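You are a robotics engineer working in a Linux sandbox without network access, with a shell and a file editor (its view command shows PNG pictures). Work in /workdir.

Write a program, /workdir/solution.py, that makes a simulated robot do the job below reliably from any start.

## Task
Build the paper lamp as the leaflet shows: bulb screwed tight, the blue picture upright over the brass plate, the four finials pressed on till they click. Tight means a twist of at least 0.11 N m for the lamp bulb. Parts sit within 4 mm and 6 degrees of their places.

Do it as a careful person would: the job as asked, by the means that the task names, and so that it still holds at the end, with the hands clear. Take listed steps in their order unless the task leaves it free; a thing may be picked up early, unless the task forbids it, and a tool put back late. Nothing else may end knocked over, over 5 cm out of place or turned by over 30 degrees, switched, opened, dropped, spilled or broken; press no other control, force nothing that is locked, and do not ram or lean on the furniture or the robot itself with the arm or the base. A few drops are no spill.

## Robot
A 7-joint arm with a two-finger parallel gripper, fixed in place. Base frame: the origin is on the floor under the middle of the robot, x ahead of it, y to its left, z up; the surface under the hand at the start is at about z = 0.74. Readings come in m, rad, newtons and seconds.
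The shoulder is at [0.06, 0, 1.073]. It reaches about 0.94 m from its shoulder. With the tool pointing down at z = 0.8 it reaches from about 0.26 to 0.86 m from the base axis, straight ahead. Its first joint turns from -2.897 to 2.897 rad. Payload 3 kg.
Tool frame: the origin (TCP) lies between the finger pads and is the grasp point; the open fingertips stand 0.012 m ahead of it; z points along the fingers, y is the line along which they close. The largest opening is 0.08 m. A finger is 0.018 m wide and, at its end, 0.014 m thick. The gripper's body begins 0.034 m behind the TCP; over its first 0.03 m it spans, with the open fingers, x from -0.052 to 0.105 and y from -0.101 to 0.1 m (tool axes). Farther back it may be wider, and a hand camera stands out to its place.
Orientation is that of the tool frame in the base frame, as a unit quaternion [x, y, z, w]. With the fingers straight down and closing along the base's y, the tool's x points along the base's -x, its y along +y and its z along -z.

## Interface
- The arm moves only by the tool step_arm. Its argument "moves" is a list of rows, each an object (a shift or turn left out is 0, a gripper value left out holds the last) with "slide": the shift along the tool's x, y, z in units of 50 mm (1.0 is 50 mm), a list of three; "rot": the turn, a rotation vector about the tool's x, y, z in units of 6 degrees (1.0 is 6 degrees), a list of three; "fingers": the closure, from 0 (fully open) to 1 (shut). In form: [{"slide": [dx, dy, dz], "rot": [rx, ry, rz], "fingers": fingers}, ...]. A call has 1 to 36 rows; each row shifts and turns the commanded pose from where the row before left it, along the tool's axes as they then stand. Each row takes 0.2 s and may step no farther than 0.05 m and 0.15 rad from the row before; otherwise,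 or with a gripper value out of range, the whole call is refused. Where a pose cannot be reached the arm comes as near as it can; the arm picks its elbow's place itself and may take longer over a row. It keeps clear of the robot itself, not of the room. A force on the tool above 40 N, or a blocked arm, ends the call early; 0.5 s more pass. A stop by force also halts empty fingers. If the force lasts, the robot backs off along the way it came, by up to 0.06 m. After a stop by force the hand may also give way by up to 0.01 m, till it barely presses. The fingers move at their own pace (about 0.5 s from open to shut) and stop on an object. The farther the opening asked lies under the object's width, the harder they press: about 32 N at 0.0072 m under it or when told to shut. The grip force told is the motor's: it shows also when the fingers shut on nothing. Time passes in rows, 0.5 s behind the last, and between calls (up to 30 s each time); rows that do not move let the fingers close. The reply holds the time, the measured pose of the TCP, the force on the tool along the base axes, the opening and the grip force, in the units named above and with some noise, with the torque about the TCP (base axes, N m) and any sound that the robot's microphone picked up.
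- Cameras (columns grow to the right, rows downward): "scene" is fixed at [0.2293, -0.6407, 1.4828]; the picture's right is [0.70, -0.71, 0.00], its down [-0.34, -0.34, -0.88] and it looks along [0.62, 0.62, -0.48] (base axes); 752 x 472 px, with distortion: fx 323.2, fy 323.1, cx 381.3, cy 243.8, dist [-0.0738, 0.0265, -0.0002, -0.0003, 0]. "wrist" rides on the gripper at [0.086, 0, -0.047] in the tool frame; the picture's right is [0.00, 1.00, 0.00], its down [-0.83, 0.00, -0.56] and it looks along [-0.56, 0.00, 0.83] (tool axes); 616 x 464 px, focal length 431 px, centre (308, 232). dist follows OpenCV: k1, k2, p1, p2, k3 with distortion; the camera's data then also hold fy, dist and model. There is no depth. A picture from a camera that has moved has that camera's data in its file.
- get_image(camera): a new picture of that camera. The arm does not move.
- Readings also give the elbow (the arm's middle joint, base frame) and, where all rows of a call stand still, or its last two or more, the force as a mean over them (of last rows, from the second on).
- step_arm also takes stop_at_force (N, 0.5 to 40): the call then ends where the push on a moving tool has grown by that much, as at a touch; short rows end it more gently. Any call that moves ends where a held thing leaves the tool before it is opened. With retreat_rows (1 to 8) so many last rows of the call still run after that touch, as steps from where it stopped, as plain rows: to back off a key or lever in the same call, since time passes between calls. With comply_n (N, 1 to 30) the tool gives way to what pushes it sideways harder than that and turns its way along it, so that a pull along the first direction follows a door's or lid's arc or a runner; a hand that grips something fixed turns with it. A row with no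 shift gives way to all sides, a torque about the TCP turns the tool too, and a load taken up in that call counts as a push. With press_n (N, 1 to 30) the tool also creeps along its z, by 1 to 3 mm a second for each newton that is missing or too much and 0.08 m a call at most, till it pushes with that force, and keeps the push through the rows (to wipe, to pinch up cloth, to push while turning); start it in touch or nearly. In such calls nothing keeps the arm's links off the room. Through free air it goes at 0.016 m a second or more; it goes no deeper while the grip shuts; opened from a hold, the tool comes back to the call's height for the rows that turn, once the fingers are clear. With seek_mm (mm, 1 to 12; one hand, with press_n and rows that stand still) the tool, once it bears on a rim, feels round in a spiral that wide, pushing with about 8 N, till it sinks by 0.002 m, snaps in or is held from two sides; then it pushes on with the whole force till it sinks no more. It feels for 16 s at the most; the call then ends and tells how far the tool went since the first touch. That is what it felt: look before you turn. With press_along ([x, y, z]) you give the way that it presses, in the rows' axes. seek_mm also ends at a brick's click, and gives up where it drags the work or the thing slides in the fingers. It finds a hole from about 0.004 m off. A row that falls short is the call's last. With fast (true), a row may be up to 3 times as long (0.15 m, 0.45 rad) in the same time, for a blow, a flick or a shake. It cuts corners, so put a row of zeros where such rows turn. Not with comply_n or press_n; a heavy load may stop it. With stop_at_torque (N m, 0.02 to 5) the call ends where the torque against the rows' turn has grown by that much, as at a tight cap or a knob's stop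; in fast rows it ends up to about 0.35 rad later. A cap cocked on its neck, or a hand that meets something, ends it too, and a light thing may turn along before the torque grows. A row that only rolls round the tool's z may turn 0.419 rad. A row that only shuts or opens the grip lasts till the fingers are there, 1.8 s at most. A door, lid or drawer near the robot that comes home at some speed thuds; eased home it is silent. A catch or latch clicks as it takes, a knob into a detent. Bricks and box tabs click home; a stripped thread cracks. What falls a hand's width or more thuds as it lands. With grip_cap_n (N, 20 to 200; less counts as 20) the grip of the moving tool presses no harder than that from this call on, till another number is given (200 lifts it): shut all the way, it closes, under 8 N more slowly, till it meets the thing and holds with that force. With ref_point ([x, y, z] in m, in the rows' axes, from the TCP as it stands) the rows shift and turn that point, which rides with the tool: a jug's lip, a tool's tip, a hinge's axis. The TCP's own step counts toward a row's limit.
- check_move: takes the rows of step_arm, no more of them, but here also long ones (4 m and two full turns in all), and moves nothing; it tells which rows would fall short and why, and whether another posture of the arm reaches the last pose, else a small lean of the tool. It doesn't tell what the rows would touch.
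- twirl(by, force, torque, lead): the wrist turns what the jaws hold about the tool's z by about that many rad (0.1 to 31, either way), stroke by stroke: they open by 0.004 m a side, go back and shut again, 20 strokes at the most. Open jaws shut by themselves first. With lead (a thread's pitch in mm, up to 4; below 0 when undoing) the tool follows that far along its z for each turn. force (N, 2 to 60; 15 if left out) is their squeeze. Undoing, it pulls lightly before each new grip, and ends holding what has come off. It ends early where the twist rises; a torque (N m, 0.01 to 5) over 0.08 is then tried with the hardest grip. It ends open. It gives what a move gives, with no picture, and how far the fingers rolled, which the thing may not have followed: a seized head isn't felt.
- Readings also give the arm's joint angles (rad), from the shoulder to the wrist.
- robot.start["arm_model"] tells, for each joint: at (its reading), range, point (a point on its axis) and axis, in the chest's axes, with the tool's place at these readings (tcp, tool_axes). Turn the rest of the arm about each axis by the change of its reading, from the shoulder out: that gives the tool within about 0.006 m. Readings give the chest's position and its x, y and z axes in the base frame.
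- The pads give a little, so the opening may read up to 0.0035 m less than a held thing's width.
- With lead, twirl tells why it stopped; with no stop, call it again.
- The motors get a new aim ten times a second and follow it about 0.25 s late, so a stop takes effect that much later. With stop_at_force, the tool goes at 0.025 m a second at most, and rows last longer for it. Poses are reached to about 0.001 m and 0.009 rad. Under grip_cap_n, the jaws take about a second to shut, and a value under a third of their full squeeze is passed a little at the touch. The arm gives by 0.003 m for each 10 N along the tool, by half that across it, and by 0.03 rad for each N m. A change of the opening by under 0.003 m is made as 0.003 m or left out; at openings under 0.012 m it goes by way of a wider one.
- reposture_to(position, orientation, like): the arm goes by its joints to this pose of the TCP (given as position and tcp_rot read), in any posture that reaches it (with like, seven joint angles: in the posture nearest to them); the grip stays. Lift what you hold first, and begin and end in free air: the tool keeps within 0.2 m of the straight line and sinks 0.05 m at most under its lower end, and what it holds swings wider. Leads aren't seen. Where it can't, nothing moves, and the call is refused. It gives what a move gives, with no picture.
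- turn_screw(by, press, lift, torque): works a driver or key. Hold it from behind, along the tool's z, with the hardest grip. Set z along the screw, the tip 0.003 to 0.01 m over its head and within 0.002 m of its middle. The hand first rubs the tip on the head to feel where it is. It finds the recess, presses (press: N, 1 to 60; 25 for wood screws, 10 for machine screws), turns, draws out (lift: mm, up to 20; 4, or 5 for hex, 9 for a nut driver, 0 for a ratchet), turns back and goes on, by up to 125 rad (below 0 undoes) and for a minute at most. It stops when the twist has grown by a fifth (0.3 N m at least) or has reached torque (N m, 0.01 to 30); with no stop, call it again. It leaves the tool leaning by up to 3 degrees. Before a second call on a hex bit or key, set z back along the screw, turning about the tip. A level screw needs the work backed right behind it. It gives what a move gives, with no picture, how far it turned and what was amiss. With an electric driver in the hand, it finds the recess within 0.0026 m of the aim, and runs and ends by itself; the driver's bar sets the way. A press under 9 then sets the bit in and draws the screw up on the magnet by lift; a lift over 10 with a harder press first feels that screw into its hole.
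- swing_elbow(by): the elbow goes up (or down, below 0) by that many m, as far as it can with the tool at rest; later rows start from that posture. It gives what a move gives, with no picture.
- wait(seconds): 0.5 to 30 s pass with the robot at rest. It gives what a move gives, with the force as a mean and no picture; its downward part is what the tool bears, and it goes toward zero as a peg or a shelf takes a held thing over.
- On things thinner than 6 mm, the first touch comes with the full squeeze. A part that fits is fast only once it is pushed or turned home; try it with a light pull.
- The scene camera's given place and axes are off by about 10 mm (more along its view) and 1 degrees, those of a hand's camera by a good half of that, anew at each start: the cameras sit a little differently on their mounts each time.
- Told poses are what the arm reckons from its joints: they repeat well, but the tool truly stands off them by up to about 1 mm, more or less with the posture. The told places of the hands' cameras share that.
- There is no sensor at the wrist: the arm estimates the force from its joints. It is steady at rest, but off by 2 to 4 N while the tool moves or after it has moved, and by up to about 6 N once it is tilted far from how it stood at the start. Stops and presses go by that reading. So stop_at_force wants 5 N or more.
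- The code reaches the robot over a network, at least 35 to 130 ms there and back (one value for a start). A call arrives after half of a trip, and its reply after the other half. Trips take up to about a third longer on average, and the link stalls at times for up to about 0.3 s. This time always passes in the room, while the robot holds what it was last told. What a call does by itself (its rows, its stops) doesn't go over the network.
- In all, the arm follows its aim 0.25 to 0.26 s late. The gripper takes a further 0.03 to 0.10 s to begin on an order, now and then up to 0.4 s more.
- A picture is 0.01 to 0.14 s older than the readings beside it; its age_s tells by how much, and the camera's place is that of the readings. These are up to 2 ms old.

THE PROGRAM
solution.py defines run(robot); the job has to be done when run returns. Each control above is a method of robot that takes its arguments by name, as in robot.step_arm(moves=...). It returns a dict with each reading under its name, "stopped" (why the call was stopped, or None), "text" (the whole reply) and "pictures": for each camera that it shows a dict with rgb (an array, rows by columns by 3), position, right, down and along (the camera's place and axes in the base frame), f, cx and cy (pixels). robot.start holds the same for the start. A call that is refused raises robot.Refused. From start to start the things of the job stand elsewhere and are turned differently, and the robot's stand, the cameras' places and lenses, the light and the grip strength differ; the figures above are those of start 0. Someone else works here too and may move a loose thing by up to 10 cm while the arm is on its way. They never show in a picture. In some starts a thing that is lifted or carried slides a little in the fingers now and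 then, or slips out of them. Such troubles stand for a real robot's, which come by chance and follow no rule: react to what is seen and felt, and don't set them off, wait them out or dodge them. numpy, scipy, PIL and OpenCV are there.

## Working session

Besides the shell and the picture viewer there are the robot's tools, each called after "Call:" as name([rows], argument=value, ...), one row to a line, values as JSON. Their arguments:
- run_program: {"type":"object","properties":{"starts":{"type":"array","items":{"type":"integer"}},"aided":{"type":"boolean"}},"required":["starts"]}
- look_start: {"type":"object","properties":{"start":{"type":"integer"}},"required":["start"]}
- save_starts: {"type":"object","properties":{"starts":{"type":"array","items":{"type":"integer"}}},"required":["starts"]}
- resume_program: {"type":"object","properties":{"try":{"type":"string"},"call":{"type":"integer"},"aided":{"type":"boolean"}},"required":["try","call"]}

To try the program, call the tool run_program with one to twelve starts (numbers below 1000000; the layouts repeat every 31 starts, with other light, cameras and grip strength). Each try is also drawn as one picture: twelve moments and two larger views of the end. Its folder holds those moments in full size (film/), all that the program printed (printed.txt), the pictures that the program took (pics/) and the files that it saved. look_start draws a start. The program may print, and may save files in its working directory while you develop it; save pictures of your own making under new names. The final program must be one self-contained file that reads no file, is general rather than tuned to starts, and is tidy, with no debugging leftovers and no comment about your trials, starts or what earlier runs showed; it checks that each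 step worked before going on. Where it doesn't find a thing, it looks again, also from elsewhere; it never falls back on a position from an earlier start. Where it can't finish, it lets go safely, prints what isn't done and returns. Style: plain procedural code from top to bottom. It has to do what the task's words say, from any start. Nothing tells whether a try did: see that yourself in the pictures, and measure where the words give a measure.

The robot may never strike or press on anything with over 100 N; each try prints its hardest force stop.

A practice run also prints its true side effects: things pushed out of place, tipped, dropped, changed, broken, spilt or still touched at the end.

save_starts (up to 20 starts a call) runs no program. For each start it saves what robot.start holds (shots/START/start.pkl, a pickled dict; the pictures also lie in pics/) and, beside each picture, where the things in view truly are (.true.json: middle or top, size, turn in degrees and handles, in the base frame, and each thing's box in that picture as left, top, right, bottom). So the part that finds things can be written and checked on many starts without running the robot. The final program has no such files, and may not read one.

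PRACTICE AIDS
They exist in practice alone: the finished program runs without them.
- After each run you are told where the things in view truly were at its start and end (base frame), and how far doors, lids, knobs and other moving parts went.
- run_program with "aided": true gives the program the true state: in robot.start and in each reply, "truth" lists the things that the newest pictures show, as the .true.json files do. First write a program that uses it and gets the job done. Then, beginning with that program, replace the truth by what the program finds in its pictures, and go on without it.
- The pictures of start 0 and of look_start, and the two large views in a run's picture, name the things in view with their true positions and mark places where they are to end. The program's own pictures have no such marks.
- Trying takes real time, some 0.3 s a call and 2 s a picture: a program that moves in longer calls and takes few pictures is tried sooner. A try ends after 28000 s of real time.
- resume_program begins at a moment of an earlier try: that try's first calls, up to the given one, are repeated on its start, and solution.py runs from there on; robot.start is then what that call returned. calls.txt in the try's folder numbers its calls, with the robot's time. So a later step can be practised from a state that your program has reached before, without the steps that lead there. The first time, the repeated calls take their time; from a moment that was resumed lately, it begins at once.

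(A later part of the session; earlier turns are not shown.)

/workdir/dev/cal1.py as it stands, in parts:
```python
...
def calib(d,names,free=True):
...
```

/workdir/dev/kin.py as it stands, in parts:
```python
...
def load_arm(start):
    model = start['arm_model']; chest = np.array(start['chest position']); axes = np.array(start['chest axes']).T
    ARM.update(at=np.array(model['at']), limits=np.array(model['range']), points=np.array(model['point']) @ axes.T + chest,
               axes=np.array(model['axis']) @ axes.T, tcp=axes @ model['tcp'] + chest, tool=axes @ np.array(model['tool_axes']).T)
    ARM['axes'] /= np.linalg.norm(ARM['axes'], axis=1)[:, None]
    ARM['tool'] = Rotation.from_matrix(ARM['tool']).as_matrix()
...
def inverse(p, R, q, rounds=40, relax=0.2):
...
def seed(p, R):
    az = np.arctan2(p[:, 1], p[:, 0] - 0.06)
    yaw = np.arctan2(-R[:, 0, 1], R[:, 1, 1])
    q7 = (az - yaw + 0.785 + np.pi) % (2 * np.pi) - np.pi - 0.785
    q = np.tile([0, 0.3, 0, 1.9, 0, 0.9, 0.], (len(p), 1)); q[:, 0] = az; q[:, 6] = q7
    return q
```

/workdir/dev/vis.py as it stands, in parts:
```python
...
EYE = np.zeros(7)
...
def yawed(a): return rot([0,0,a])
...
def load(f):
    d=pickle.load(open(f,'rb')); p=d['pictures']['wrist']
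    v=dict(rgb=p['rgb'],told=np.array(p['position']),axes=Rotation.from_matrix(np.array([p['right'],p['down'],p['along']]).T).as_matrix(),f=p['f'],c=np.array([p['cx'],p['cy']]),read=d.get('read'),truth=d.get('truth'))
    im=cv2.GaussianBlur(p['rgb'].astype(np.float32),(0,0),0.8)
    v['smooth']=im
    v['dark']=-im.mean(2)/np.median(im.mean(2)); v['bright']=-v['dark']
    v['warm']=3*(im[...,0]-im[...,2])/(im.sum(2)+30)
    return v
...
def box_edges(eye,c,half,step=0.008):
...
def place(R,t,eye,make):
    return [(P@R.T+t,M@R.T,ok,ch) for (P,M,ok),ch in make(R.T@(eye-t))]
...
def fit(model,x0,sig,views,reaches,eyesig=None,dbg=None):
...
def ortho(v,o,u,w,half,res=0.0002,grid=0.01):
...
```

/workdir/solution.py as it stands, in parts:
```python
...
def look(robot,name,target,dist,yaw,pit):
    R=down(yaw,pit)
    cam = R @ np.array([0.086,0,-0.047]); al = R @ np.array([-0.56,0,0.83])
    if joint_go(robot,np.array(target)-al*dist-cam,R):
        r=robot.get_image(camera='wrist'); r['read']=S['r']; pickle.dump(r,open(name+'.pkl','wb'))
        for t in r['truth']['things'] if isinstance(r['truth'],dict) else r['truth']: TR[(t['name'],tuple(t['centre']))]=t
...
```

View /workdir/dev/v.png

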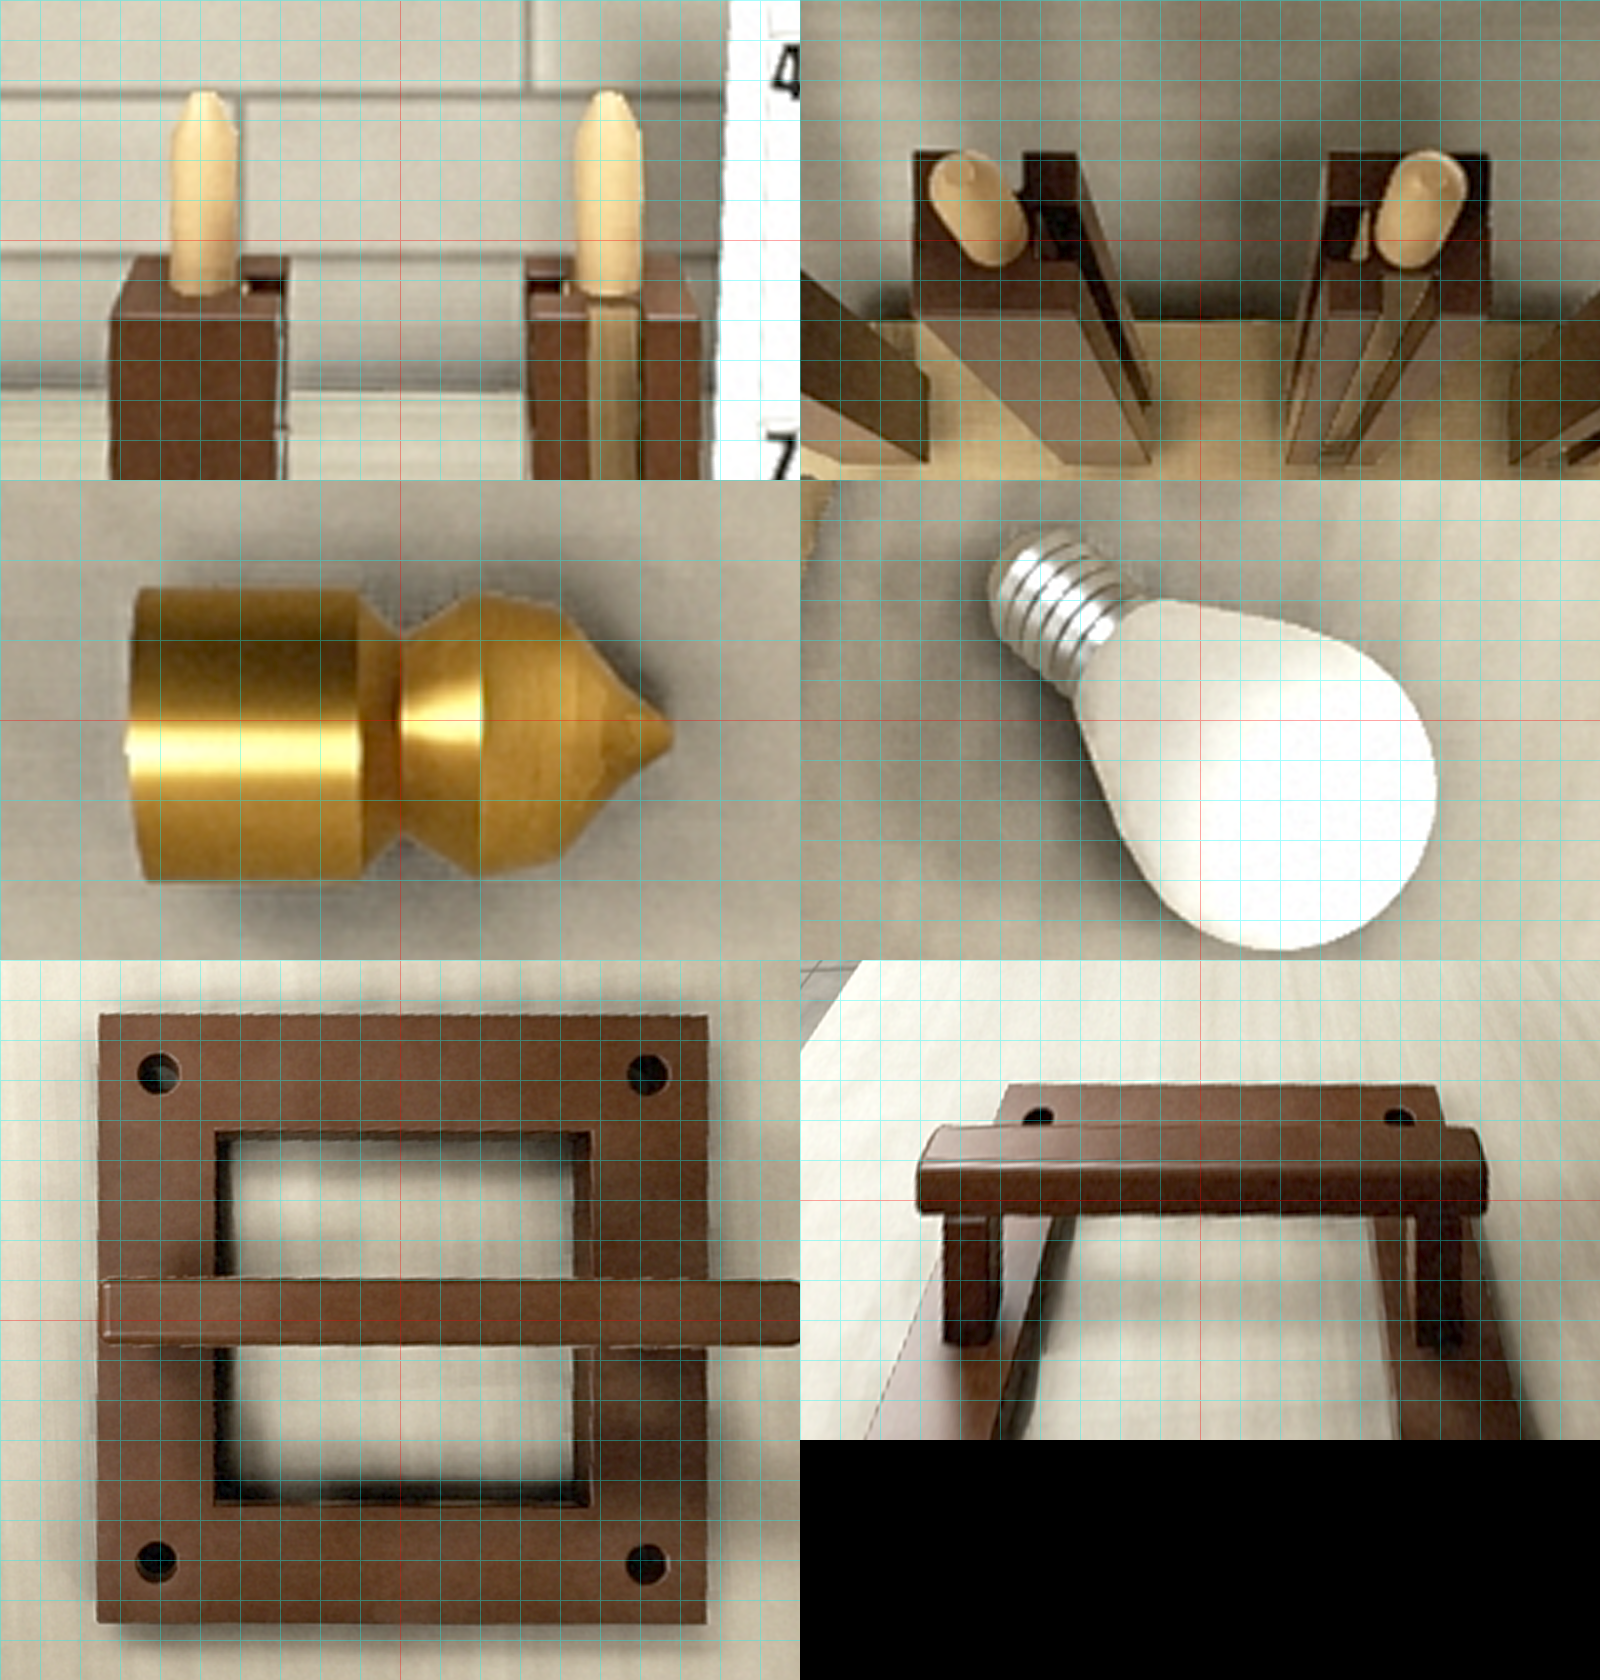

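```bash
cd /workdir; cat > dev/meas2.py <<'E'
import sys; sys.path.insert(0,'dev')
from cal1 import *
np.set_printoptions(precision=2)
x,V=calib('runs/006_start0',['b?'],False)
x[4:]=[0.0799,0.03,0.06,0.0064,0.0162,0.051]
x,sd,e=fit(base_model,x,[.003,.003,.002,.02]+[1e-6]*6,V,[3,2,2,2],[.006]*3+[.012]*3+[1e-5]); print(x*1000,EYE*1000,e)
L=lambda n,r='006':load(f'runs/{r}_start0/{n}.pkl')
X,Y,Z=np.eye(3)
def boxm(ch):
    def m(x,eye): return place(yawed(x[6]),np.array([x[0],x[1],0]),eye,lambda e:[(box_edges(e,np.array([0,0,(x[2]+x[3])/2]),np.array([x[4],x[5],(x[3]-x[2])/2]),12),ch)])
    return m
def go(name,ch,x0,V,sg=[.005]*6+[.03]):
    x,sd,e=fit(boxm(ch),x0,sg,V,[10,6,4,3,2,2]); print(name,x*1000,'sd',sd*1000,e); return x
go('postrack','warm',[0.7,0.29,0.74,0.762,0.022,0.1,0],[L('p0'),L('p1'),L('p2'),L('p3'),L('p1','004')])
go('panelrack','warm',[0.64,-0.27,0.74,0.765,0.1,0.066,0],[L('w0'),L('w1'),L('w2'),L('u0','004'),L('u0'),L('b2'),L('b3')])
go('block','warm',[0.48,-0.14,0.74,0.762,0.025,0.025,0],[L('u0','004'),L('b2'),L('b3'),L('b8'),L('b7'),L('b6')])
for y in (0.365,0.315,0.265,0.215): go('post','dark',[0.7,y,0.762,0.925,0.01,0.01,0],[L('p0'),L('p1'),L('p0','004'),L('p1','004'),L('p2','004')],[.002]*6+[.03])
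go('frame','dark',[0.549,0.401,0.74,0.752,0.075,0.075,-0.07],[L('f0'),L('f1'),L('f2')])
go('handle','dark',[0.549,0.401,0.786,0.798,0.07,0.007,-0.07],[L('f0'),L('f1'),L('f2')],[.001]*6+[.03])
ims=[ortho(L('w0'),[0.569-0.0025,-0.27,0.83],-Y,Z,(0.075,0.09),0.00025,0.01),
 ortho(L('w1'),[0.64,-0.27,0.765],Y,-X,(0.075,0.11),0.00025,0.01)[80:800],
 ortho(L('u0','004'),[0.48,-0.14,0.762],-Y,X,(0.035,0.045),0.000125,0.005)]
cv2.imwrite('dev/v.png',np.hstack([i[:720] for i in ims]))
E
python3 dev/meas2.py
```

```text
006_start0 [ 0.23 -0.26  3.35] [80.53 30.55 60.56  6.49 16.33 51.32] eye [-3.2 -0.4  5.7] [ 0.37 -0.86  0.44] 0.0 [0.21, 0.25, 0.18, 0.11, 0.3, 0.11, 0.21, 0.25, 0.2]
[ 605.22  -13.27  743.78 1576.43   79.9    30.     60.      6.4    16.2    51.  ] [ -3.05  -0.12   8.17   7.36 -15.37   7.85   0.  ] [0.25, 0.27, 0.24, 0.13, 0.29, 0.16, 0.23, 0.26, 0.19]
postrack [700.46 289.72 740.2  764.71  22.87  99.9   -3.46] sd [0.19 0.1  0.46 0.47 0.19 0.14 1.38] [0.4, 0.28, 0.49, 0.38, 0.59]
panelrack [ 640.51 -270.3   741.17  768.47   95.45   67.78   -1.1 ] sd [0.14 0.12 0.23 0.32 0.13 0.11 1.29] [0.44, 0.47, 0.68, 0.3, 0.55, 0.21, 0.95]
block [ 480.38 -149.63  740.47  764.89   25.02   24.15   -4.89] sd [0.1  0.11 0.22 0.16 0.1  0.12 5.64] [0.31, 0.24, 0.35, 0.46, 0.46, 1.16]
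post [700.11 364.68 764.36 924.33   9.71   9.79  -7.12] sd [0.1  0.08 0.23 0.14 0.08 0.07 8.83] [0.11, 0.22, 0.33, 0.1, 0.15]
post [699.89 314.71 764.52 924.34   9.79   9.75   0.41] sd [0.12 0.07 0.3  0.16 0.11 0.07 8.17] [0.15, 0.45, 0.44, 0.22, 0.36]
post [699.83 264.5  764.42 924.5    9.69   9.67   5.35] sd [0.14 0.06 0.35 0.15 0.13 0.07 8.22] [0.23, 0.24, 0.27, 0.54, 0.27]
post [699.88 214.42 764.08 924.02   9.71   9.85   0.92] sd [ 0.11  0.09  0.28  0.13  0.08  0.08 10.12] [0.14, 0.32, 0.15, 0.29, 0.33]
frame [549.25 401.06 740.08 751.68  74.99  75.01 -73.18] sd [0.1  0.07 0.29 0.23 0.1  0.09 1.52] [0.16, 0.26, 0.09]
handle [549.21 400.99 785.51 797.44  71.15   6.41 -74.62] sd [0.1  0.09 0.28 0.22 0.11 0.1  1.62] [0.48, 0.17, 0.24]
```

View /workdir/dev/v.png

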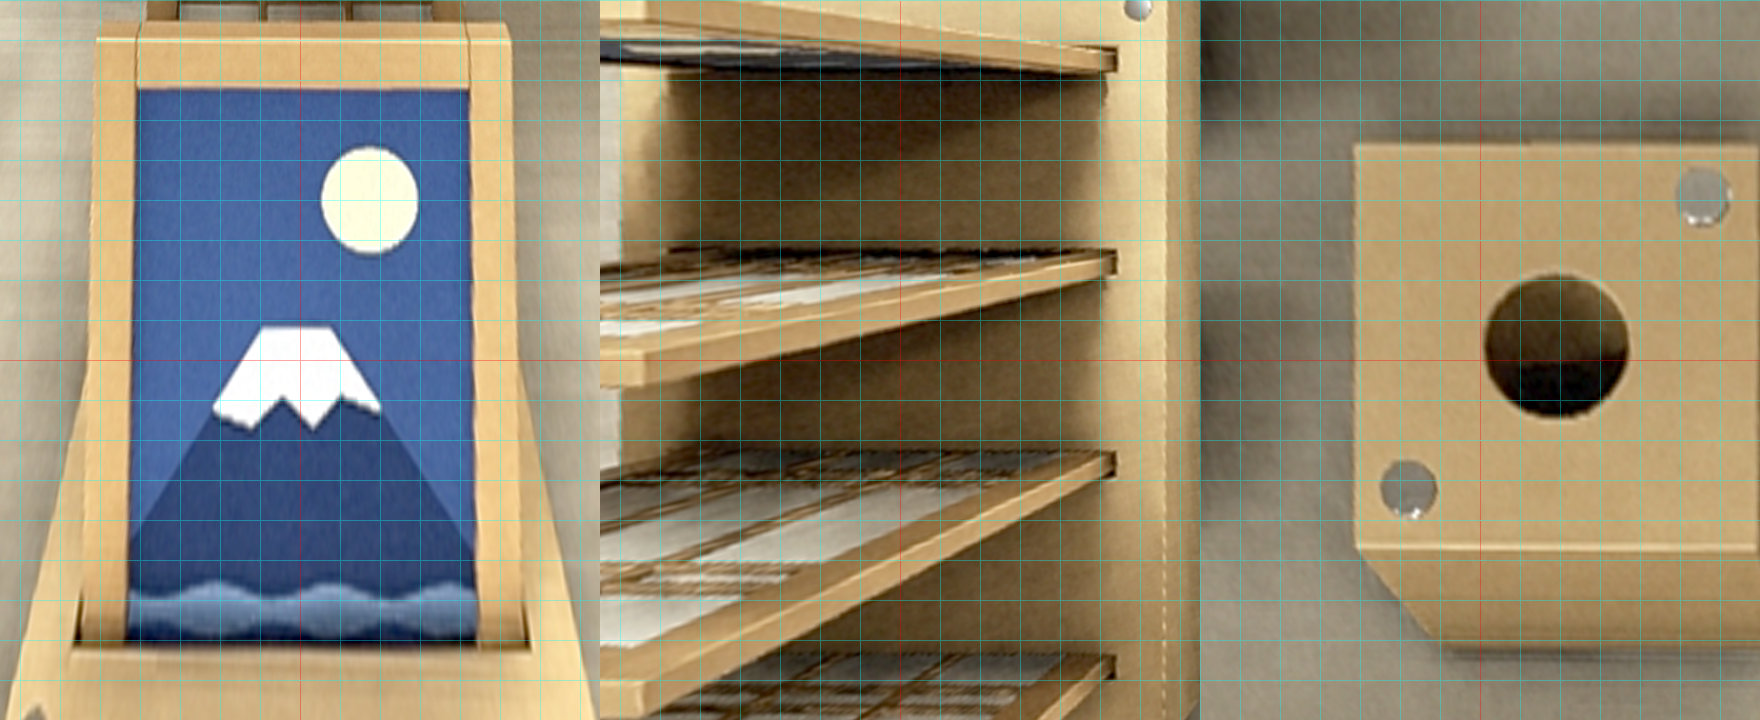

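```bash
cd /workdir
cat > dev/lib1.py <<'E'
import numpy as np, cv2, pickle, os, sys, time
sys.path.insert(0,'/workdir/dev')
import kin
from scipy.spatial.transform import Rotation as Rot
S = {}
X,Y,Z=np.eye(3)
def rot(v): return Rot.from_rotvec(v).as_matrix()
def hd(a): a=np.radians(a); return np.array([np.cos(a),np.sin(a),0])
def pose(r=None): r=r or S['r']; return np.array(r['position']), Rot.from_quat(r['tcp_rot']).as_matrix()
def down(yaw=0, pitch=0): return rot(Z*np.radians(yaw))@rot(-Y*np.radians(pitch))@np.diag([-1.,1,-1])
def init(robot): S['robot']=robot; S['r']=robot.start; S['aim']=pose(); kin.load_arm(robot.start)
def rep(tag):
    r=S['r']; p,R=pose(); extra=[l for l in r['text'].split('\n') if l.split(':')[0] not in ('clock','position','tcp_rot','contact_force','ft_torque','grip_width','grasp_force','joint angles','elbow','chest position','chest axes','mean force',"joints allow a turn about the tool's z of")]
    print(tag,r['clock'],r['position'],'e',np.round((p-S['aim'][0])*1000,1),'F',r['contact_force'],'T',r['ft_torque'],'g',r['grip_width'],r['grasp_force'],extra or '')
def move(p,R=None,step=0.03,ang=0.1,tag=None,**kw):
    p0,R0=S['aim']; p=np.array(p,float); R=R0 if R is None else R
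    rv=Rot.from_matrix(R0.T@R).as_rotvec(); n=max(1,int(np.ceil(max(np.linalg.norm(p-p0)/step,np.linalg.norm(rv)/ang))))
    rows=[{'slide':((R0@rot(rv*i/n)).T@(p-p0)/n/0.05).tolist(),'rot':(rv/n/np.radians(6)).tolist()} for i in range(n)]
    S['aim']=(p,R)
    for i in range(0,n,36):
        S['r']=S['robot'].step_arm(moves=rows[i:i+36],**kw)
        if S['r']['stopped']: break
    if tag or S['r']['stopped']: rep(tag)
    if S['r']['stopped'] or 'press_n' in kw: S['aim']=pose()
def jump(p,R):
    p=np.array(p,float); q,e=kin.inverse(p[None],R[None],kin.seed(p[None],R[None]))
    if e[0]>0.003: print('unreach',p,e)
    S['r']=S['robot'].reposture_to(position=p.tolist(),orientation=Rot.from_matrix(R).as_quat().tolist(),like=q[0].tolist()); S['aim']=(p,R)
    if S['r']['stopped']: rep('jump')
def grip(w,tag=None,**kw):
    S['r']=S['robot'].step_arm(moves=[{'fingers':1-w/0.08}],**kw)
    if tag: rep(tag)
def still(n,tag,**kw):
    S['r']=S['robot'].step_arm(moves=[{}]*n,**kw); rep(tag)
    if 'press_n' in kw: S['aim']=pose()
def snap(name,cam='wrist'):
    r=S['robot'].get_image(camera=cam); r['read']=S['r']; pickle.dump(r,open(name+'.pkl','wb')); return r
def truth(name,near=None):
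    out={}
    for cam in ('scene','wrist'):
        r=S['robot'].get_image(camera=cam); T=r['truth']; T=T['things'] if isinstance(T,dict) else T
        for t in T:
            if name in t['name']: out[tuple(t['centre'])]={k:v for k,v in t.items() if k not in('box','size','name')}
    for t in out.values(): print('  truth',name,t)
E
cat > dev/ex5.py <<'E'
def run(robot):
    init(robot)
    base=np.array([0.6052,-0.0133,0.773]); byaw=90.35
    ax=hd(-203+180)*0+hd(157+180)*0
    # bulb: direction cap->globe
    u=hd(-161-41.5)
    c=np.array([0.487,-0.247,0.755]); a=u*np.cos(np.radians(15))+Z*np.sin(np.radians(15))
    g=c+0.0135*a; g[2]=0.759
    R=down(157.5-180,25)   # camera side down, leaning toward the globe side
    R=down(157.5,-35)
    print('tool z',R[:,2],'x',R[:,0],'a',a)
    jump(g-0.12*R[:,2]+0.05*Z,R); grip(0.06); move(g-0.06*R[:,2]); snap('u0'); move(g,step=0.015,tag='at bulb'); grip(0,'shut'); snap('u1')
    move(g+0.15*Z,tag='lift'); snap('u2')
    a_t=R.T@a; g_t=np.zeros(3)
    R2=down(0,40); print('axis',R2@a_t)
    top=base+[0,0,0.021]
    jump(top+Z*(0.047+0.04),R2); snap('u3'); move(top+Z*(0.047+0.004),tag='over'); snap('u4')
    move(top+Z*0.02,step=0.002,stop_at_force=5,tag='down'); snap('u5'); truth('bulb')
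    grip(0.06,'open'); p=S['aim'][0]; move(p-0.07*R2[:,2]); snap('u6'); truth('bulb')
    move(p+Z*0.08,down(0)); move(p*[0,0,1]+base*[1,1,0],tag='regrip'); snap('u7')
    for i in range(3):
        S['r']=robot.twirl(by=12,force=15,torque=0.14,lead=2.5); rep('twirl'); S['aim']=pose(); truth('bulb')
        if S['r']['stopped']: break
    snap('u8'); grip(0.07); move(base+Z*0.25); snap('u9')
E
cat dev/lib1.py dev/ex5.py > solution.py
```

```text
(no output)
```

Call:
run_program(starts=[0], aided=true)

```text
start 0: the program ran to its end; ended at 34 s after 32 calls; force stops 0; side effects: none; picture: runs/009_start0/film.png
truly, at the start (base frame, m): paper lamp base middle [0.605, -0.013, 0.767], turned 91.0 degrees; lamp post middle [0.7, 0.365, 0.847], turned 0.0 degrees; lamp post middle [0.7, 0.315, 0.847], turned -90.0 degrees; lamp post middle [0.7, 0.265, 0.847], turned 90.0 degrees; lamp post middle [0.7, 0.215, 0.847], turned 180.0 degrees; white lattice panel middle [0.713, -0.27, 0.825], turned -90.0 degrees; white lattice panel middle [0.663, -0.27, 0.825], turned -90.0 degrees; white lattice panel middle [0.617, -0.27, 0.825], turned -90.0 degrees; blue picture panel middle [0.563, -0.27, 0.825], turned -90.0 degrees; lamp top frame middle [0.549, 0.401, 0.769], turned -4.0 degrees; lamp bulb middle [0.487, -0.247, 0.755], turned -71.0 degrees; brass finial middle [0.454, 0.196, 0.749], turned -39.0 degrees; brass finial middle [0.567, 0.148, 0.749], turned 143.0 degrees; brass finial middle [0.68, 0.107, 0.749], turned -169.0 degrees; brass finial middle [0.488, -0.082, 0.749], turned -15.0 degrees
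truly, at the end (base frame, m): paper lamp base middle [0.605, -0.013, 0.767], turned 91.0 degrees; lamp post middle [0.7, 0.365, 0.847], turned 0.0 degrees; lamp post middle [0.7, 0.315, 0.847], turned -90.0 degrees; lamp post middle [0.7, 0.265, 0.847], turned 90.0 degrees; lamp post middle [0.7, 0.215, 0.847], turned 180.0 degrees; white lattice panel middle [0.713, -0.27, 0.825], turned -90.0 degrees; white lattice panel middle [0.663, -0.27, 0.825], turned -90.0 degrees; white lattice panel middle [0.617, -0.27, 0.825], turned -90.0 degrees; blue picture panel middle [0.563, -0.27, 0.825], turned -90.0 degrees; lamp top frame middle [0.549, 0.401, 0.769], turned -4.0 degrees; lamp bulb middle [0.487, -0.247, 0.755], turned -71.0 degrees; brass finial middle [0.454, 0.196, 0.749], turned -39.0 degrees; brass finial middle [0.567, 0.148, 0.749], turned 143.0 degrees; brass finial middle [0.68, 0.107, 0.749], turned -169.0 degrees; brass finial middle [0.488, -0.082, 0.749], turned -15.0 degrees; paper lamp leaflet middle [0.876, 0.007, 0.873], turned -104.0 degrees
tool z [ 0.52991553 -0.2194982  -0.81915204] x [ 0.75679781 -0.31347592  0.57357644] a [-0.8923991   0.36964381  0.25881905]
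at bulb 9.1 [0.4327, -0.2256, 0.8505] e [-42.3  16.4  91.5] F [-1.9, 0.2, 0.8] T [0.11, -0.14, 0.17] g 0.0598 0.0 ['out of reach, approached as far as the arm can: row 1 (row 1: joint 6 at its end (1 is at the shoulder); short by 0.004 m and 0.0 rad)']
shut 10.3 [0.4338, -0.2256, 0.8505] e [-41.2  16.4  91.5] F [-1.5, -0.8, 0.6] T [0.21, -0.18, -0.01] g 0.0 23.3 
lift 12.5 [0.4354, -0.2272, 1.0009] e [-39.6  14.8  91.9] F [-1.1, -1.3, -2.5] T [0.11, -0.23, 0.02] g 0.0 23.7 
axis [2.43977077e-16 2.63858085e-16 1.00000000e+00]
over 17.2 [0.6052, -0.0136, 0.8456] e [ 0.  -0.3  0.6] F [0.1, 0.3, -0.6] T [0.13, -0.07, 0.04] g 0.0 23.7 
down 21.1 [0.6082, -0.0133, 0.8248] e [ 3.   0.  10.8] F [-0.7, -1.1, 0.0] T [0.16, -0.16, 0.13] g 0.0 24.1 
  truth bulb {'centre': [0.487, -0.247, 0.755], 'yaw': -71.0, 'tilt': 75, 'foot_top_z': [0.725, 0.786]}
open 22.5 [0.6082, -0.0135, 0.8251] e [ 3.  -0.2 11.1] F [-0.7, -1.0, 0.1] T [0.14, -0.15, 0.13] g 0.0598 0.2 
  truth bulb {'centre': [0.487, -0.247, 0.755], 'yaw': -71.0, 'tilt': 75, 'foot_top_z': [0.725, 0.786]}
regrip 27.1 [0.6083, -0.0137, 0.8248] e [ 3.1 -0.4 10.8] F [0.7, -0.1, -0.6] T [0.06, 0.16, 0.06] g 0.0598 0.1 
twirl 31.0 [0.608, -0.0136, 0.8248] e [ 2.8 -0.3 10.8] F [0.7, -0.2, -0.4] T [0.08, 0.16, 0.08] g 0.0 7.7 ['fingers rolled: 0.0', 'strokes: 0', 'stopped: the jaws are shut, and hold nothing']
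  truth bulb {'centre': [0.487, -0.247, 0.755], 'yaw': -71.0, 'tilt': 75, 'foot_top_z': [0.725, 0.786]}
```

```bash
mkdir -p /workdir/src; cd /workdir; cat > src/00_head.py <<'E'
"""Builds the paper lamp: bulb, four posts, three lattice panels, the picture, the top frame, four finials.

Every pose is a 4 x 4 matrix in the robot's base frame; lengths are in metres and angles in radians.
"""
import cv2
import numpy as np
from scipy import ndimage
from scipy.spatial.transform import Rotation

X, Y, Z = np.eye(3)
DEG = np.pi / 180
TABLE = 0.74

# The parts and their holders, each as boxes (centre, half sizes) in its own axes.
# The base, the racks and the block have their origin on top, a post where its shoulder rests,
# the others at their bottom. The brass plate and the face of a panel look along -y,
# and the grooves of a post open towards +x and +y.
SHAPES = {
    "base": [((0, 0, -0.015), (0.08, 0.08, 0.015)), ((0, 0, 0.0105), (0.016, 0.016, 0.0105))],
    "post": [((0, 0, 0.08), (0.01, 0.01, 0.08)), ((0, 0, 0.1715), (0.004, 0.004, 0.0115)),
             ((0, 0, -0.008), (0.006, 0.006, 0.008))],
    "panel": [((0, 0, 0.079), (0.054, 0.0025, 0.079))],
    "frame": [((0, 0, 0.006), (0.075, 0.075, 0.006)), ((0, 0, 0.052), (0.072, 0.007, 0.006)),
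              ((0.058, 0, 0.029), (0.006, 0.006, 0.017)), ((-0.058, 0, 0.029), (0.006, 0.006, 0.017))],
    "finial": [((0, 0, 0.0165), (0.009, 0.009, 0.0165))],
    "bulb": [((0, 0, 0.046), (0.018, 0.018, 0.019)), ((0, 0, 0.014), (0.009, 0.009, 0.014))],
    "post rack": [((0, 0, -0.012), (0.0225, 0.1, 0.012))],
    "panel rack": [((0, 0, -0.014), (0.095, 0.067, 0.014))],
    "block": [((0, 0, -0.012), (0.025, 0.025, 0.012))],
    "leaflet": [((0, 0.05, 0.15), (0.185, 0.05, 0.155))],
    "table": [((0, 0, -0.1), (2, 2, 0.1))],
    "camera": [((0, 0, 0), (0.05, 0.05, 0.05))],
}
# The hand without its fingers, in the tool's axes: body, connector, camera and its stalk, flange.
HAND = [((0, 0, -0.052), (0.021, 0.102, 0.018)), ((0, 0, -0.118), (0.032, 0.104, 0.05)),
        ((-0.04, 0, -0.067), (0.013, 0.018, 0.023)), ((0.092, 0, -0.057), (0.019, 0.017, 0.02)),
        ((0.055, 0, -0.075), (0.03, 0.007, 0.02)), ((0, 0, -0.16), (0.046, 0.046, 0.06))]

STATE = {}   # the robot, its last reply, the commanded pose and what the hand holds
ARM = {}     # the arm's joint axes and limits
WORLD = {}   # name -> pose of everything on the table; a name is a shape, or "shape:number"


class Trouble(Exception):
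    """A step did not come off; it may be tried again after a new look."""


# ---------------------------------------------------------------- poses

def unit(v):
    return v / np.maximum(np.linalg.norm(v, axis=-1, keepdims=True), 1e-12)


def pose_of(rotation, place):
    pose = np.eye(4)
    pose[:3, :3], pose[:3, 3] = rotation, place
    return pose


def shift(v):
    return pose_of(np.eye(3), v)


def turn(v):
    return pose_of(Rotation.from_rotvec(v).as_matrix(), 0)


def upright(x, y, z, yaw):
    return shift((x, y, z)) @ turn(Z * yaw)


def invert(pose):
    return pose_of(pose[:3, :3].T, -pose[:3, :3].T @ pose[:3, 3])


def apply(pose, points):
    return np.asarray(points) @ pose[:3, :3].T + pose[:3, 3]


def yaw_of(pose):
    return np.arctan2(pose[1, 0], pose[0, 0])


def heading(yaw):
    return np.array([np.cos(yaw), np.sin(yaw), 0])


def wrap(angle, period=2 * np.pi):
    return (angle + period / 2) % period - period / 2


def lean_of(pose):
    return np.arccos(np.clip(pose[2, 2], -1, 1))


def tool_pose(place, yaw, pitch=0.0):
    """Fingers down and the camera behind them as seen along yaw; pitch swings the fingers ahead."""
    return upright(*place, yaw) @ turn(Y * (np.pi - pitch))


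def kind_of(name):
    return name.split(":")[0]


def names_of(kind):
    return [name for name in WORLD if kind_of(name) == kind]


E
cat > src/10_plan.py <<'E'
# ---------------------------------------------------------------- reach and clearance

def load_arm(start):
    model, chest = start["arm_model"], pose_of(np.array(start["chest axes"]).T, start["chest position"])
    tool = Rotation.from_matrix(np.array(model["tool_axes"]).T).as_matrix()
    ARM.update(at=np.array(model["at"]), limits=np.array(model["range"]), points=apply(chest, model["point"]),
               axes=unit(np.array(model["axis"]) @ chest[:3, :3].T), tool=chest @ pose_of(tool, model["tcp"]))


def forward(joints):
    """The tool poses, joint places and joint axes for rows of joint angles."""
    moved, points, axes = np.tile(np.eye(4), (len(joints), 1, 1)), [], []
    for axis, point, angle in zip(ARM["axes"], ARM["points"], (joints - ARM["at"]).T[..., None, None]):
        points.append(moved[:, :3, :3] @ point + moved[:, :3, 3])
        axes.append(moved[:, :3, :3] @ axis)
        cross = np.cross(np.eye(3), axis)
        moved[:, :3, :3] = moved[:, :3, :3] @ (np.eye(3) + np.sin(angle) * cross + (1 - np.cos(angle)) * (cross @ cross))
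        moved[:, :3, 3] = points[-1] - moved[:, :3, :3] @ point
    return moved @ ARM["tool"], np.stack(points, 1), np.stack(axes, 1)


def inverse(poses, joints, rounds=12, relax=False):
    """Joint angles for tool poses, from the given ones on; relax also brings the elbow upright."""
    low, high = ARM["limits"].T
    for count in range(rounds):
        tool, points, axes = forward(joints)
        swing = Rotation.from_matrix(poses[:, :3, :3] @ tool[:, :3, :3].transpose(0, 2, 1)).as_rotvec()
        error = np.hstack([poses[:, :3, 3] - tool[:, :3, 3], 0.3 * swing])[..., None]
        rate = np.concatenate([np.cross(axes, tool[:, None, :3, 3] - points), 0.3 * axes], 2)
        pull = (joints * [0, 0, -0.3, 0, -0.05, 0, 0] * (relax and count < rounds - 5))[..., None]
        step = pull + rate @ np.linalg.solve(rate.transpose(0, 2, 1) @ rate + 2e-4 * np.eye(6),
                                             error - rate.transpose(0, 2, 1) @ pull)
        joints = joints + step[..., 0] * np.minimum(1, 0.5 / (np.abs(step).max(1) + 1e-9))
        joints[:, :6] = np.clip(joints[:, :6], low[:6], high[:6])
    return joints, np.linalg.norm(error[..., 0], axis=1)


def postures(paths):
    """For paths of tool poses (count, length, 4, 4): the best joint angles along each, and their cost."""
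    low, high = ARM["limits"].T
    twists = (0, 1.5, -1.5)
    poses = np.concatenate([paths] * len(twists))
    joints = np.tile([0, 0.3, 0, 2.0, 0, 0.8, 0], (len(poses), 1))
    joints[:, 0] = np.arctan2(poses[:, 0, 1, 3], poses[:, 0, 0, 3])
    joints[:, 4] = np.repeat(twists, len(paths))
    off = forward(joints)[0][:, :3, :3].transpose(0, 2, 1) @ poses[:, 0, :3, :3]
    joints[:, 6] = np.arctan2(off[:, 1, 0] - off[:, 0, 1], off[:, 0, 0] + off[:, 1, 1])
    joints, worst = inverse(poses[:, 0], joints, 26, relax=True)
    middle = (low[6] + high[6]) / 2
    joints[:, 6] = middle + wrap(joints[:, 6] - middle)
    along = [joints]
    for index in range(1, paths.shape[1]):
        joints, error = inverse(poses[:, index], joints, 9)
        along.append(joints)
        worst = np.maximum(worst, error)
    along = np.stack(along, 1)
    room = np.minimum(along - low, high - along).min((1, 2))
    room = np.minimum(room, along[..., 3].min(1) - 0.62)      # the elbow is straight at about 0.47
    cost = 0.1 * np.abs(along[:, 0, [2, 4]]).sum(1) + 0.3 * np.ptp(along, axis=1).max(1) + 2 * np.maximum(0.45 - room, 0)
    cost = np.where((worst < 0.001) & (room > 0.1), cost, np.inf).reshape(len(twists), -1)
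    best, each = cost.argmin(0), np.arange(len(paths))
    return along[best * len(paths) + each], cost[best, each]


def boxes_of(shape, poses):
    """The poses (..., boxes, 4, 4) and half sizes of a shape's boxes."""
    return poses[..., None, :, :] @ np.array([shift(centre) for centre, _ in shape]), np.array([half for _, half in shape])


def world_boxes(skip=()):
    parts = [boxes_of(SHAPES[kind_of(name)], pose) for name, pose in WORLD.items() if name not in skip]
    return np.concatenate([part[0] for part in parts]), np.concatenate([part[1] for part in parts])


def gaps(poses, halves, skip):
    """For boxes (count, boxes, 4, 4): how far each stays from the things on the table (5 cm at most)."""
    fixed, sizes = world_boxes(skip)
    centres = np.einsum("oji,nboj->nboi", fixed[:, :3, :3], poses[:, :, None, :3, 3] - fixed[:, :3, 3])
    rough = np.linalg.norm(np.maximum(np.abs(centres) - sizes, 0), axis=-1) - np.linalg.norm(halves, axis=1)[:, None]
    index, box, other = np.nonzero(rough < 0.05)
    own = (fixed[other, :3, :3].transpose(0, 2, 1) @ poses[index, box, :3, :3]).transpose(0, 2, 1)
    crossed = unit(np.cross(own[:, :, None], np.eye(3)).reshape(-1, 9, 3) + 1e-7 * X)
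    axes = np.concatenate([np.broadcast_to(np.eye(3), own.shape), own, crossed], 1)
    apart = (np.abs(axes @ centres[index, box, other, :, None]) - np.abs(axes) @ sizes[other, :, None]
             - np.abs(axes @ own.transpose(0, 2, 1)) @ halves[box, :, None])
    result = np.full(poses.shape[:2], 0.05)
    np.minimum.at(result, (index, box), apart.max((1, 2)))
    return result


def hand_gap(tools, opening, skip=(), load=None):
    """The clearance of the hand, and of a load (name, pose in the hand). Fingers may come closer than the rest."""
    fingers = [box for side in (1, -1) for box in (((0, side * (opening / 2 + 0.007), 0), (0.009, 0.007, 0.012)),
                                                   ((0, side * (opening / 2 + 0.012), -0.023), (0.0105, 0.012, 0.011)))]
    gap = gaps(*boxes_of(fingers + HAND, tools), skip)
    gap = np.minimum(5 * gap[:, :4].min(1), gap[:, 4:].min(1))
    if load:
        gap = np.minimum(gap, gaps(*boxes_of(SHAPES[kind_of(load[0])], tools @ load[1]), skip).min(1))
    return gap


def arm_gap(joints, skip=()):
    """The clearance of the forearm and the wrist."""
    tool, points, axes = forward(joints)
    flange = tool[:, :3, 3] - 0.207 * tool[:, :3, 2]
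    links = np.tile(np.eye(4), (len(joints), 2, 1, 1))
    for link, (start, end, side) in enumerate([(points[:, 3], points[:, 4], axes[:, 3]), (points[:, 4], flange, axes[:, 5])]):
        along = unit(end - start)
        across = unit(np.cross(along, side))
        links[:, link, :3] = np.stack([np.cross(across, along), across, along, (start + end) / 2], 2)
    return gaps(links, np.array([(0.085, 0.065, 0.22), (0.06, 0.055, 0.095)]), skip).min(1)


def rate_paths(paths, opening, skip=(), load=None):
    """The joint angles and a cost for each path of tool poses; the cost is infinite if it is blocked or out of reach."""
    paths = np.array(paths)
    gap = hand_gap(paths.reshape(-1, 4, 4), opening, skip, load).reshape(paths.shape[:2]).min(1)
    joints, cost = np.zeros(paths.shape[:2] + (7,)), np.full(len(paths), np.inf)
    free = np.flatnonzero(gap > 0.003)
    if len(free):
        joints[free], cost[free] = postures(paths[free])
        gap[free] = np.minimum(gap[free], arm_gap(joints[free].reshape(-1, 7), skip).reshape(len(free), -1).min(1))
    return joints, np.where(gap > 0.003, cost + 60 * np.maximum(0.015 - gap, 0), np.inf)


def best_path(paths, penalties, opening, skip=(), load=None):
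    """The index of the best of several paths, and the joint angles along it."""
    joints, cost = rate_paths(paths, opening, skip, load)
    best = int(np.argmin(cost + penalties))
    if np.isinf(cost[best]):
        raise Trouble("no free way for the hand")
    return best, joints[best]


E
cat > src/20_move.py <<'E'
# ---------------------------------------------------------------- moving

def call(control, **arguments):
    STATE["reply"] = getattr(STATE["robot"], control)(**arguments)
    return STATE["reply"]


def measured():
    return pose_of(Rotation.from_quat(STATE["reply"]["tcp_rot"]).as_matrix(), STATE["reply"]["position"])


def opening():
    return STATE["reply"]["grip_width"]


def slide(goal, step=0.025, **options):
    """Moves the tool in a straight line, step metres to a row. Tells whether it got there unstopped."""
    start = STATE["aim"]
    way = goal[:3, 3] - start[:3, 3]
    swing = Rotation.from_matrix(start[:3, :3].T @ goal[:3, :3]).as_rotvec()
    count = int(max(np.linalg.norm(way) / step, np.linalg.norm(swing) / min(4 * step, 0.12))) + 1
    rows = [{"slide": (way / count / 0.05 @ (start @ turn(swing * row / count))[:3, :3]).tolist(),
             "rot": (swing / count / (6 * DEG)).tolist()} for row in range(count)]
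    for first in range(0, count, 36):
        stopped = call("step_arm", moves=rows[first:first + 36], **options)["stopped"]
        if stopped:
            break
    arrived = not stopped and np.linalg.norm(measured()[:3, 3] - goal[:3, 3]) < 0.004
    STATE["aim"] = goal if arrived else measured()
    return arrived


def nudge(way, step=0.025, **options):
    return slide(shift(way) @ STATE["aim"], step, **options)


def fingers(width, **options):
    call("step_arm", moves=[{"fingers": float(np.clip(1 - width / 0.08, 0, 1))}], **options)
    return opening()


def sweep(start, end):
    return np.linspace(start, end, int(np.abs(end - start).max() / 0.04) + 3)


def sweep_gap(start, end):
    joints = sweep(start, end)
    return np.minimum(hand_gap(forward(joints)[0], opening(), load=STATE["load"]), arm_gap(joints))


def raised(joints, rise):
    """A posture with the tool higher up, and drawn in towards the robot if need be."""
    pose = shift(Z * rise) @ forward(joints[None])[0][0]
    for pull in np.arange(0, 0.3, 0.04):
        result, error = inverse((shift(-pull * unit(pose[:3, 3] * (1, 1, 0))) @ pose)[None], joints[None], 15)
        if error[0] < 0.002 and result[0, 3] > 0.8:
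            break
    return np.clip(result[0], ARM["limits"][:, 0] + 0.05, ARM["limits"][:, 1] - 0.05)


def route(start, end):
    """Postures that lead from start to end with the most room, going over things if need be."""
    heights = forward(np.array([start, end]))[0][:, 2, 3]
    ends = min(sweep_gap(start, start)[0], sweep_gap(end, end)[0])
    best, best_gap = None, -np.inf
    for height in (0, 0.92, 1.0, 1.08, 1.16, 1.24):
        over = [raised(joints, height - z) if height > z + 0.02 else joints for joints, z in zip((start, end), heights)]
        for stops in ([start, over[1], end], [start, over[0], end], [start, over[0], over[1], end]):
            stops = [b for a, b in zip([None] + stops, stops) if a is not b]
            gap = min(sweep_gap(a, b).min() for a, b in zip(stops, stops[1:]))
            if gap > min(0.025, ends - 0.002):
                return stops
            if gap > best_gap:
                best, best_gap = stops, gap
    if best_gap < min(0.004, ends - 0.004):
        raise Trouble("no free route")
    return best


def swing_to(start, end, pose=None):
    """Goes by the joints, in halves where the tool would stray far from the straight line."""
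    tools = forward(sweep(start, end))[0]
    places = tools[:, :3, 3]
    stray = np.linalg.norm(places - np.linspace(places[0], places[-1], len(places)), axis=1).max()
    if stray > 0.12 or places[:, 2].min() < min(places[0, 2], places[-1, 2]) - 0.03:
        swing_to(start, (start + end) / 2)
        return swing_to((start + end) / 2, end, pose)
    pose = tools[-1] if pose is None else pose
    try:
        stopped = call("reposture_to", position=pose[:3, 3].tolist(), like=end.tolist(),
                       orientation=Rotation.from_matrix(pose[:3, :3]).as_quat().tolist())["stopped"]
    except STATE["robot"].Refused as refusal:
        raise Trouble(f"the arm refused a move ({refusal})")
    STATE["aim"] = measured() if stopped else pose
    if stopped and np.linalg.norm(measured()[:3, 3] - pose[:3, 3]) > 0.01:
        raise Trouble(f"the arm was stopped on its way ({stopped})")


def travel(pose, joints=None):
    """Brings the tool through free air to a pose."""
    if joints is None:
        joints = best_path([[pose]], 0, opening(), load=STATE["load"])[1][0]
    stops = route(np.array(STATE["reply"]["joint angles"]), joints)
    for start, end in zip(stops, stops[1:]):
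        swing_to(start, end, pose if end is joints else None)


E
cat > dev/aid.py <<'E'
# ---- dev helpers (appended after src)
import pickle, json, os, time
np.set_printoptions(precision=4, suppress=True, linewidth=200)
STD=('clock','position','tcp_rot','contact_force','ft_torque','grip_width','grasp_force','joint angles','elbow','chest position','chest axes','mean force',"joints allow a turn about the tool's z of")
def rep(tag):
    r=STATE['reply']; extra=[l for l in r['text'].split('\n') if l.split(':')[0] not in STD]
    print(tag,r['clock'],r['position'],'F',r.get('mean force',r['contact_force']),'T',r['ft_torque'],'g',r['grip_width'],r['grasp_force'],extra or '')
def snap(name,cam='wrist'):
    r=STATE['robot'].get_image(camera=cam); r['read']=STATE['reply']; pickle.dump(r,open(name+'.pkl','wb')); return r
def truth(name):
    out={}
    for cam in ('scene','wrist'):
        T=STATE['robot'].get_image(camera=cam)['truth']; T=T['things'] if isinstance(T,dict) else T
        for t in T:
            if name in t['name']: out[tuple(t['centre'])]=[v for k,v in t.items() if k not in('box','size','name','foot_top_z')]
    print('  truth',name,list(out.values()))
def lying(c,yaw,el=0):
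    return upright(*c,yaw)@turn(Y*(np.pi/2-el))
def init0(robot):
    STATE.update(robot=robot,reply=robot.start,load=None); STATE['aim']=measured(); load_arm(robot.start)
    WORLD.update({'table':upright(0,0,TABLE,0),'base':upright(0.6052,-0.0133,0.773,90.35*DEG),'post rack':upright(0.7,0.29,0.764,0),'panel rack':upright(0.64,-0.27,0.768,0),
      'block':upright(0.48,-0.15,0.764,0),'frame':upright(0.5492,0.401,0.74,-4.2*DEG)})
    for i,(y,a) in enumerate([(0.365,0),(0.315,-90),(0.265,90),(0.215,180)]): WORLD['post:%d'%i]=upright(0.7,y,0.764,a*DEG)
    for i,x in enumerate((0.715,0.665,0.615,0.565)): WORLD['panel:%d'%i]=upright(x,-0.27,0.746,-90*DEG)
    for i,(x,y,a) in enumerate([(0.454,0.196,-39),(0.567,0.148,143),(0.68,0.107,-169),(0.488,-0.082,-15)]): WORLD['finial:%d'%i]=lying((x,y,0.749),a*DEG)@shift(-Z*0.0155)
    WORLD['bulb']=lying((0.487,-0.247,0.7555),157.5*DEG,15*DEG)@shift(-Z*0.033)
    WORLD['leaflet']=upright(0.81,0.022,0.74,-104*DEG)@turn(-X*27*DEG)
def pick(name,grips,pen,width,back=0.06):
    paths=[[WORLD[name]@g@shift(-Z*d) for d in (0,back/2,back)] for g in grips]
    i,q=best_path(paths,np.array(pen),width,[name]); fingers(width); travel(paths[i][-1],q[-1]); slide(paths[i][0],0.015); rep('at '+name+' %d'%i); fingers(0); rep('shut')
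    STATE['load']=(name,invert(measured())@WORLD.pop(name)); return i
E
cat > dev/ex5.py <<'E'
def run(robot):
    init0(robot); t=time.process_time()
    opts=[(b,f) for b in range(30,70,5) for f in (0,1)]
    grips=[shift(Z*0.047)@turn(Y*(np.pi-b*DEG))@turn(Z*np.pi*f) for b,f in opts]
    i=pick('bulb',grips,[b/60 for b,f in opts],0.056); print(opts[i],time.process_time()-t); snap('u1')
    nudge(Z*0.08); rep('lift'); snap('u2')
    base=WORLD['base']; held=STATE['load'][1]
    paths=[[base@upright(0,0,0.021+h,a*DEG)@invert(held) for h in (-0.014,0.004,0.05)] for a in range(0,360,20)]
    i,q=best_path(paths,0,0.04); print(i,q[0])
    travel(paths[i][-1],q[-1]); snap('u3'); slide(paths[i][1]); rep('over'); snap('u4')
    nudge(-Z*0.025,0.002,stop_at_force=5); rep('down'); snap('u5'); truth('bulb')
    fingers(0.056); STATE['load']=None; p=measured(); slide(p@shift(-Z*0.06)); snap('u6'); truth('bulb')
    top=tool_pose([*base[:2,3],p[2,3]],0); travel(shift(Z*0.07)@top); slide(top); rep('regrip'); snap('u7')
    for i in range(3):
        call('twirl',by=12,force=15,torque=0.14,lead=2.5); rep('twirl'); STATE['aim']=measured(); truth('bulb')
        if 'stopped' in STATE['reply']['text']: break
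    snap('u8'); fingers(0.06); nudge(Z*0.08); snap('u9')
    WORLD['bulb']=base@shift(Z*0.004)
    for k,(sx,sy) in enumerate([(1,1),(-1,1),(1,-1),(-1,-1)]):
        pass
E
cat src/00_head.py src/10_plan.py src/20_move.py dev/aid.py dev/ex5.py > solution.py
```

```text
(no output)
```

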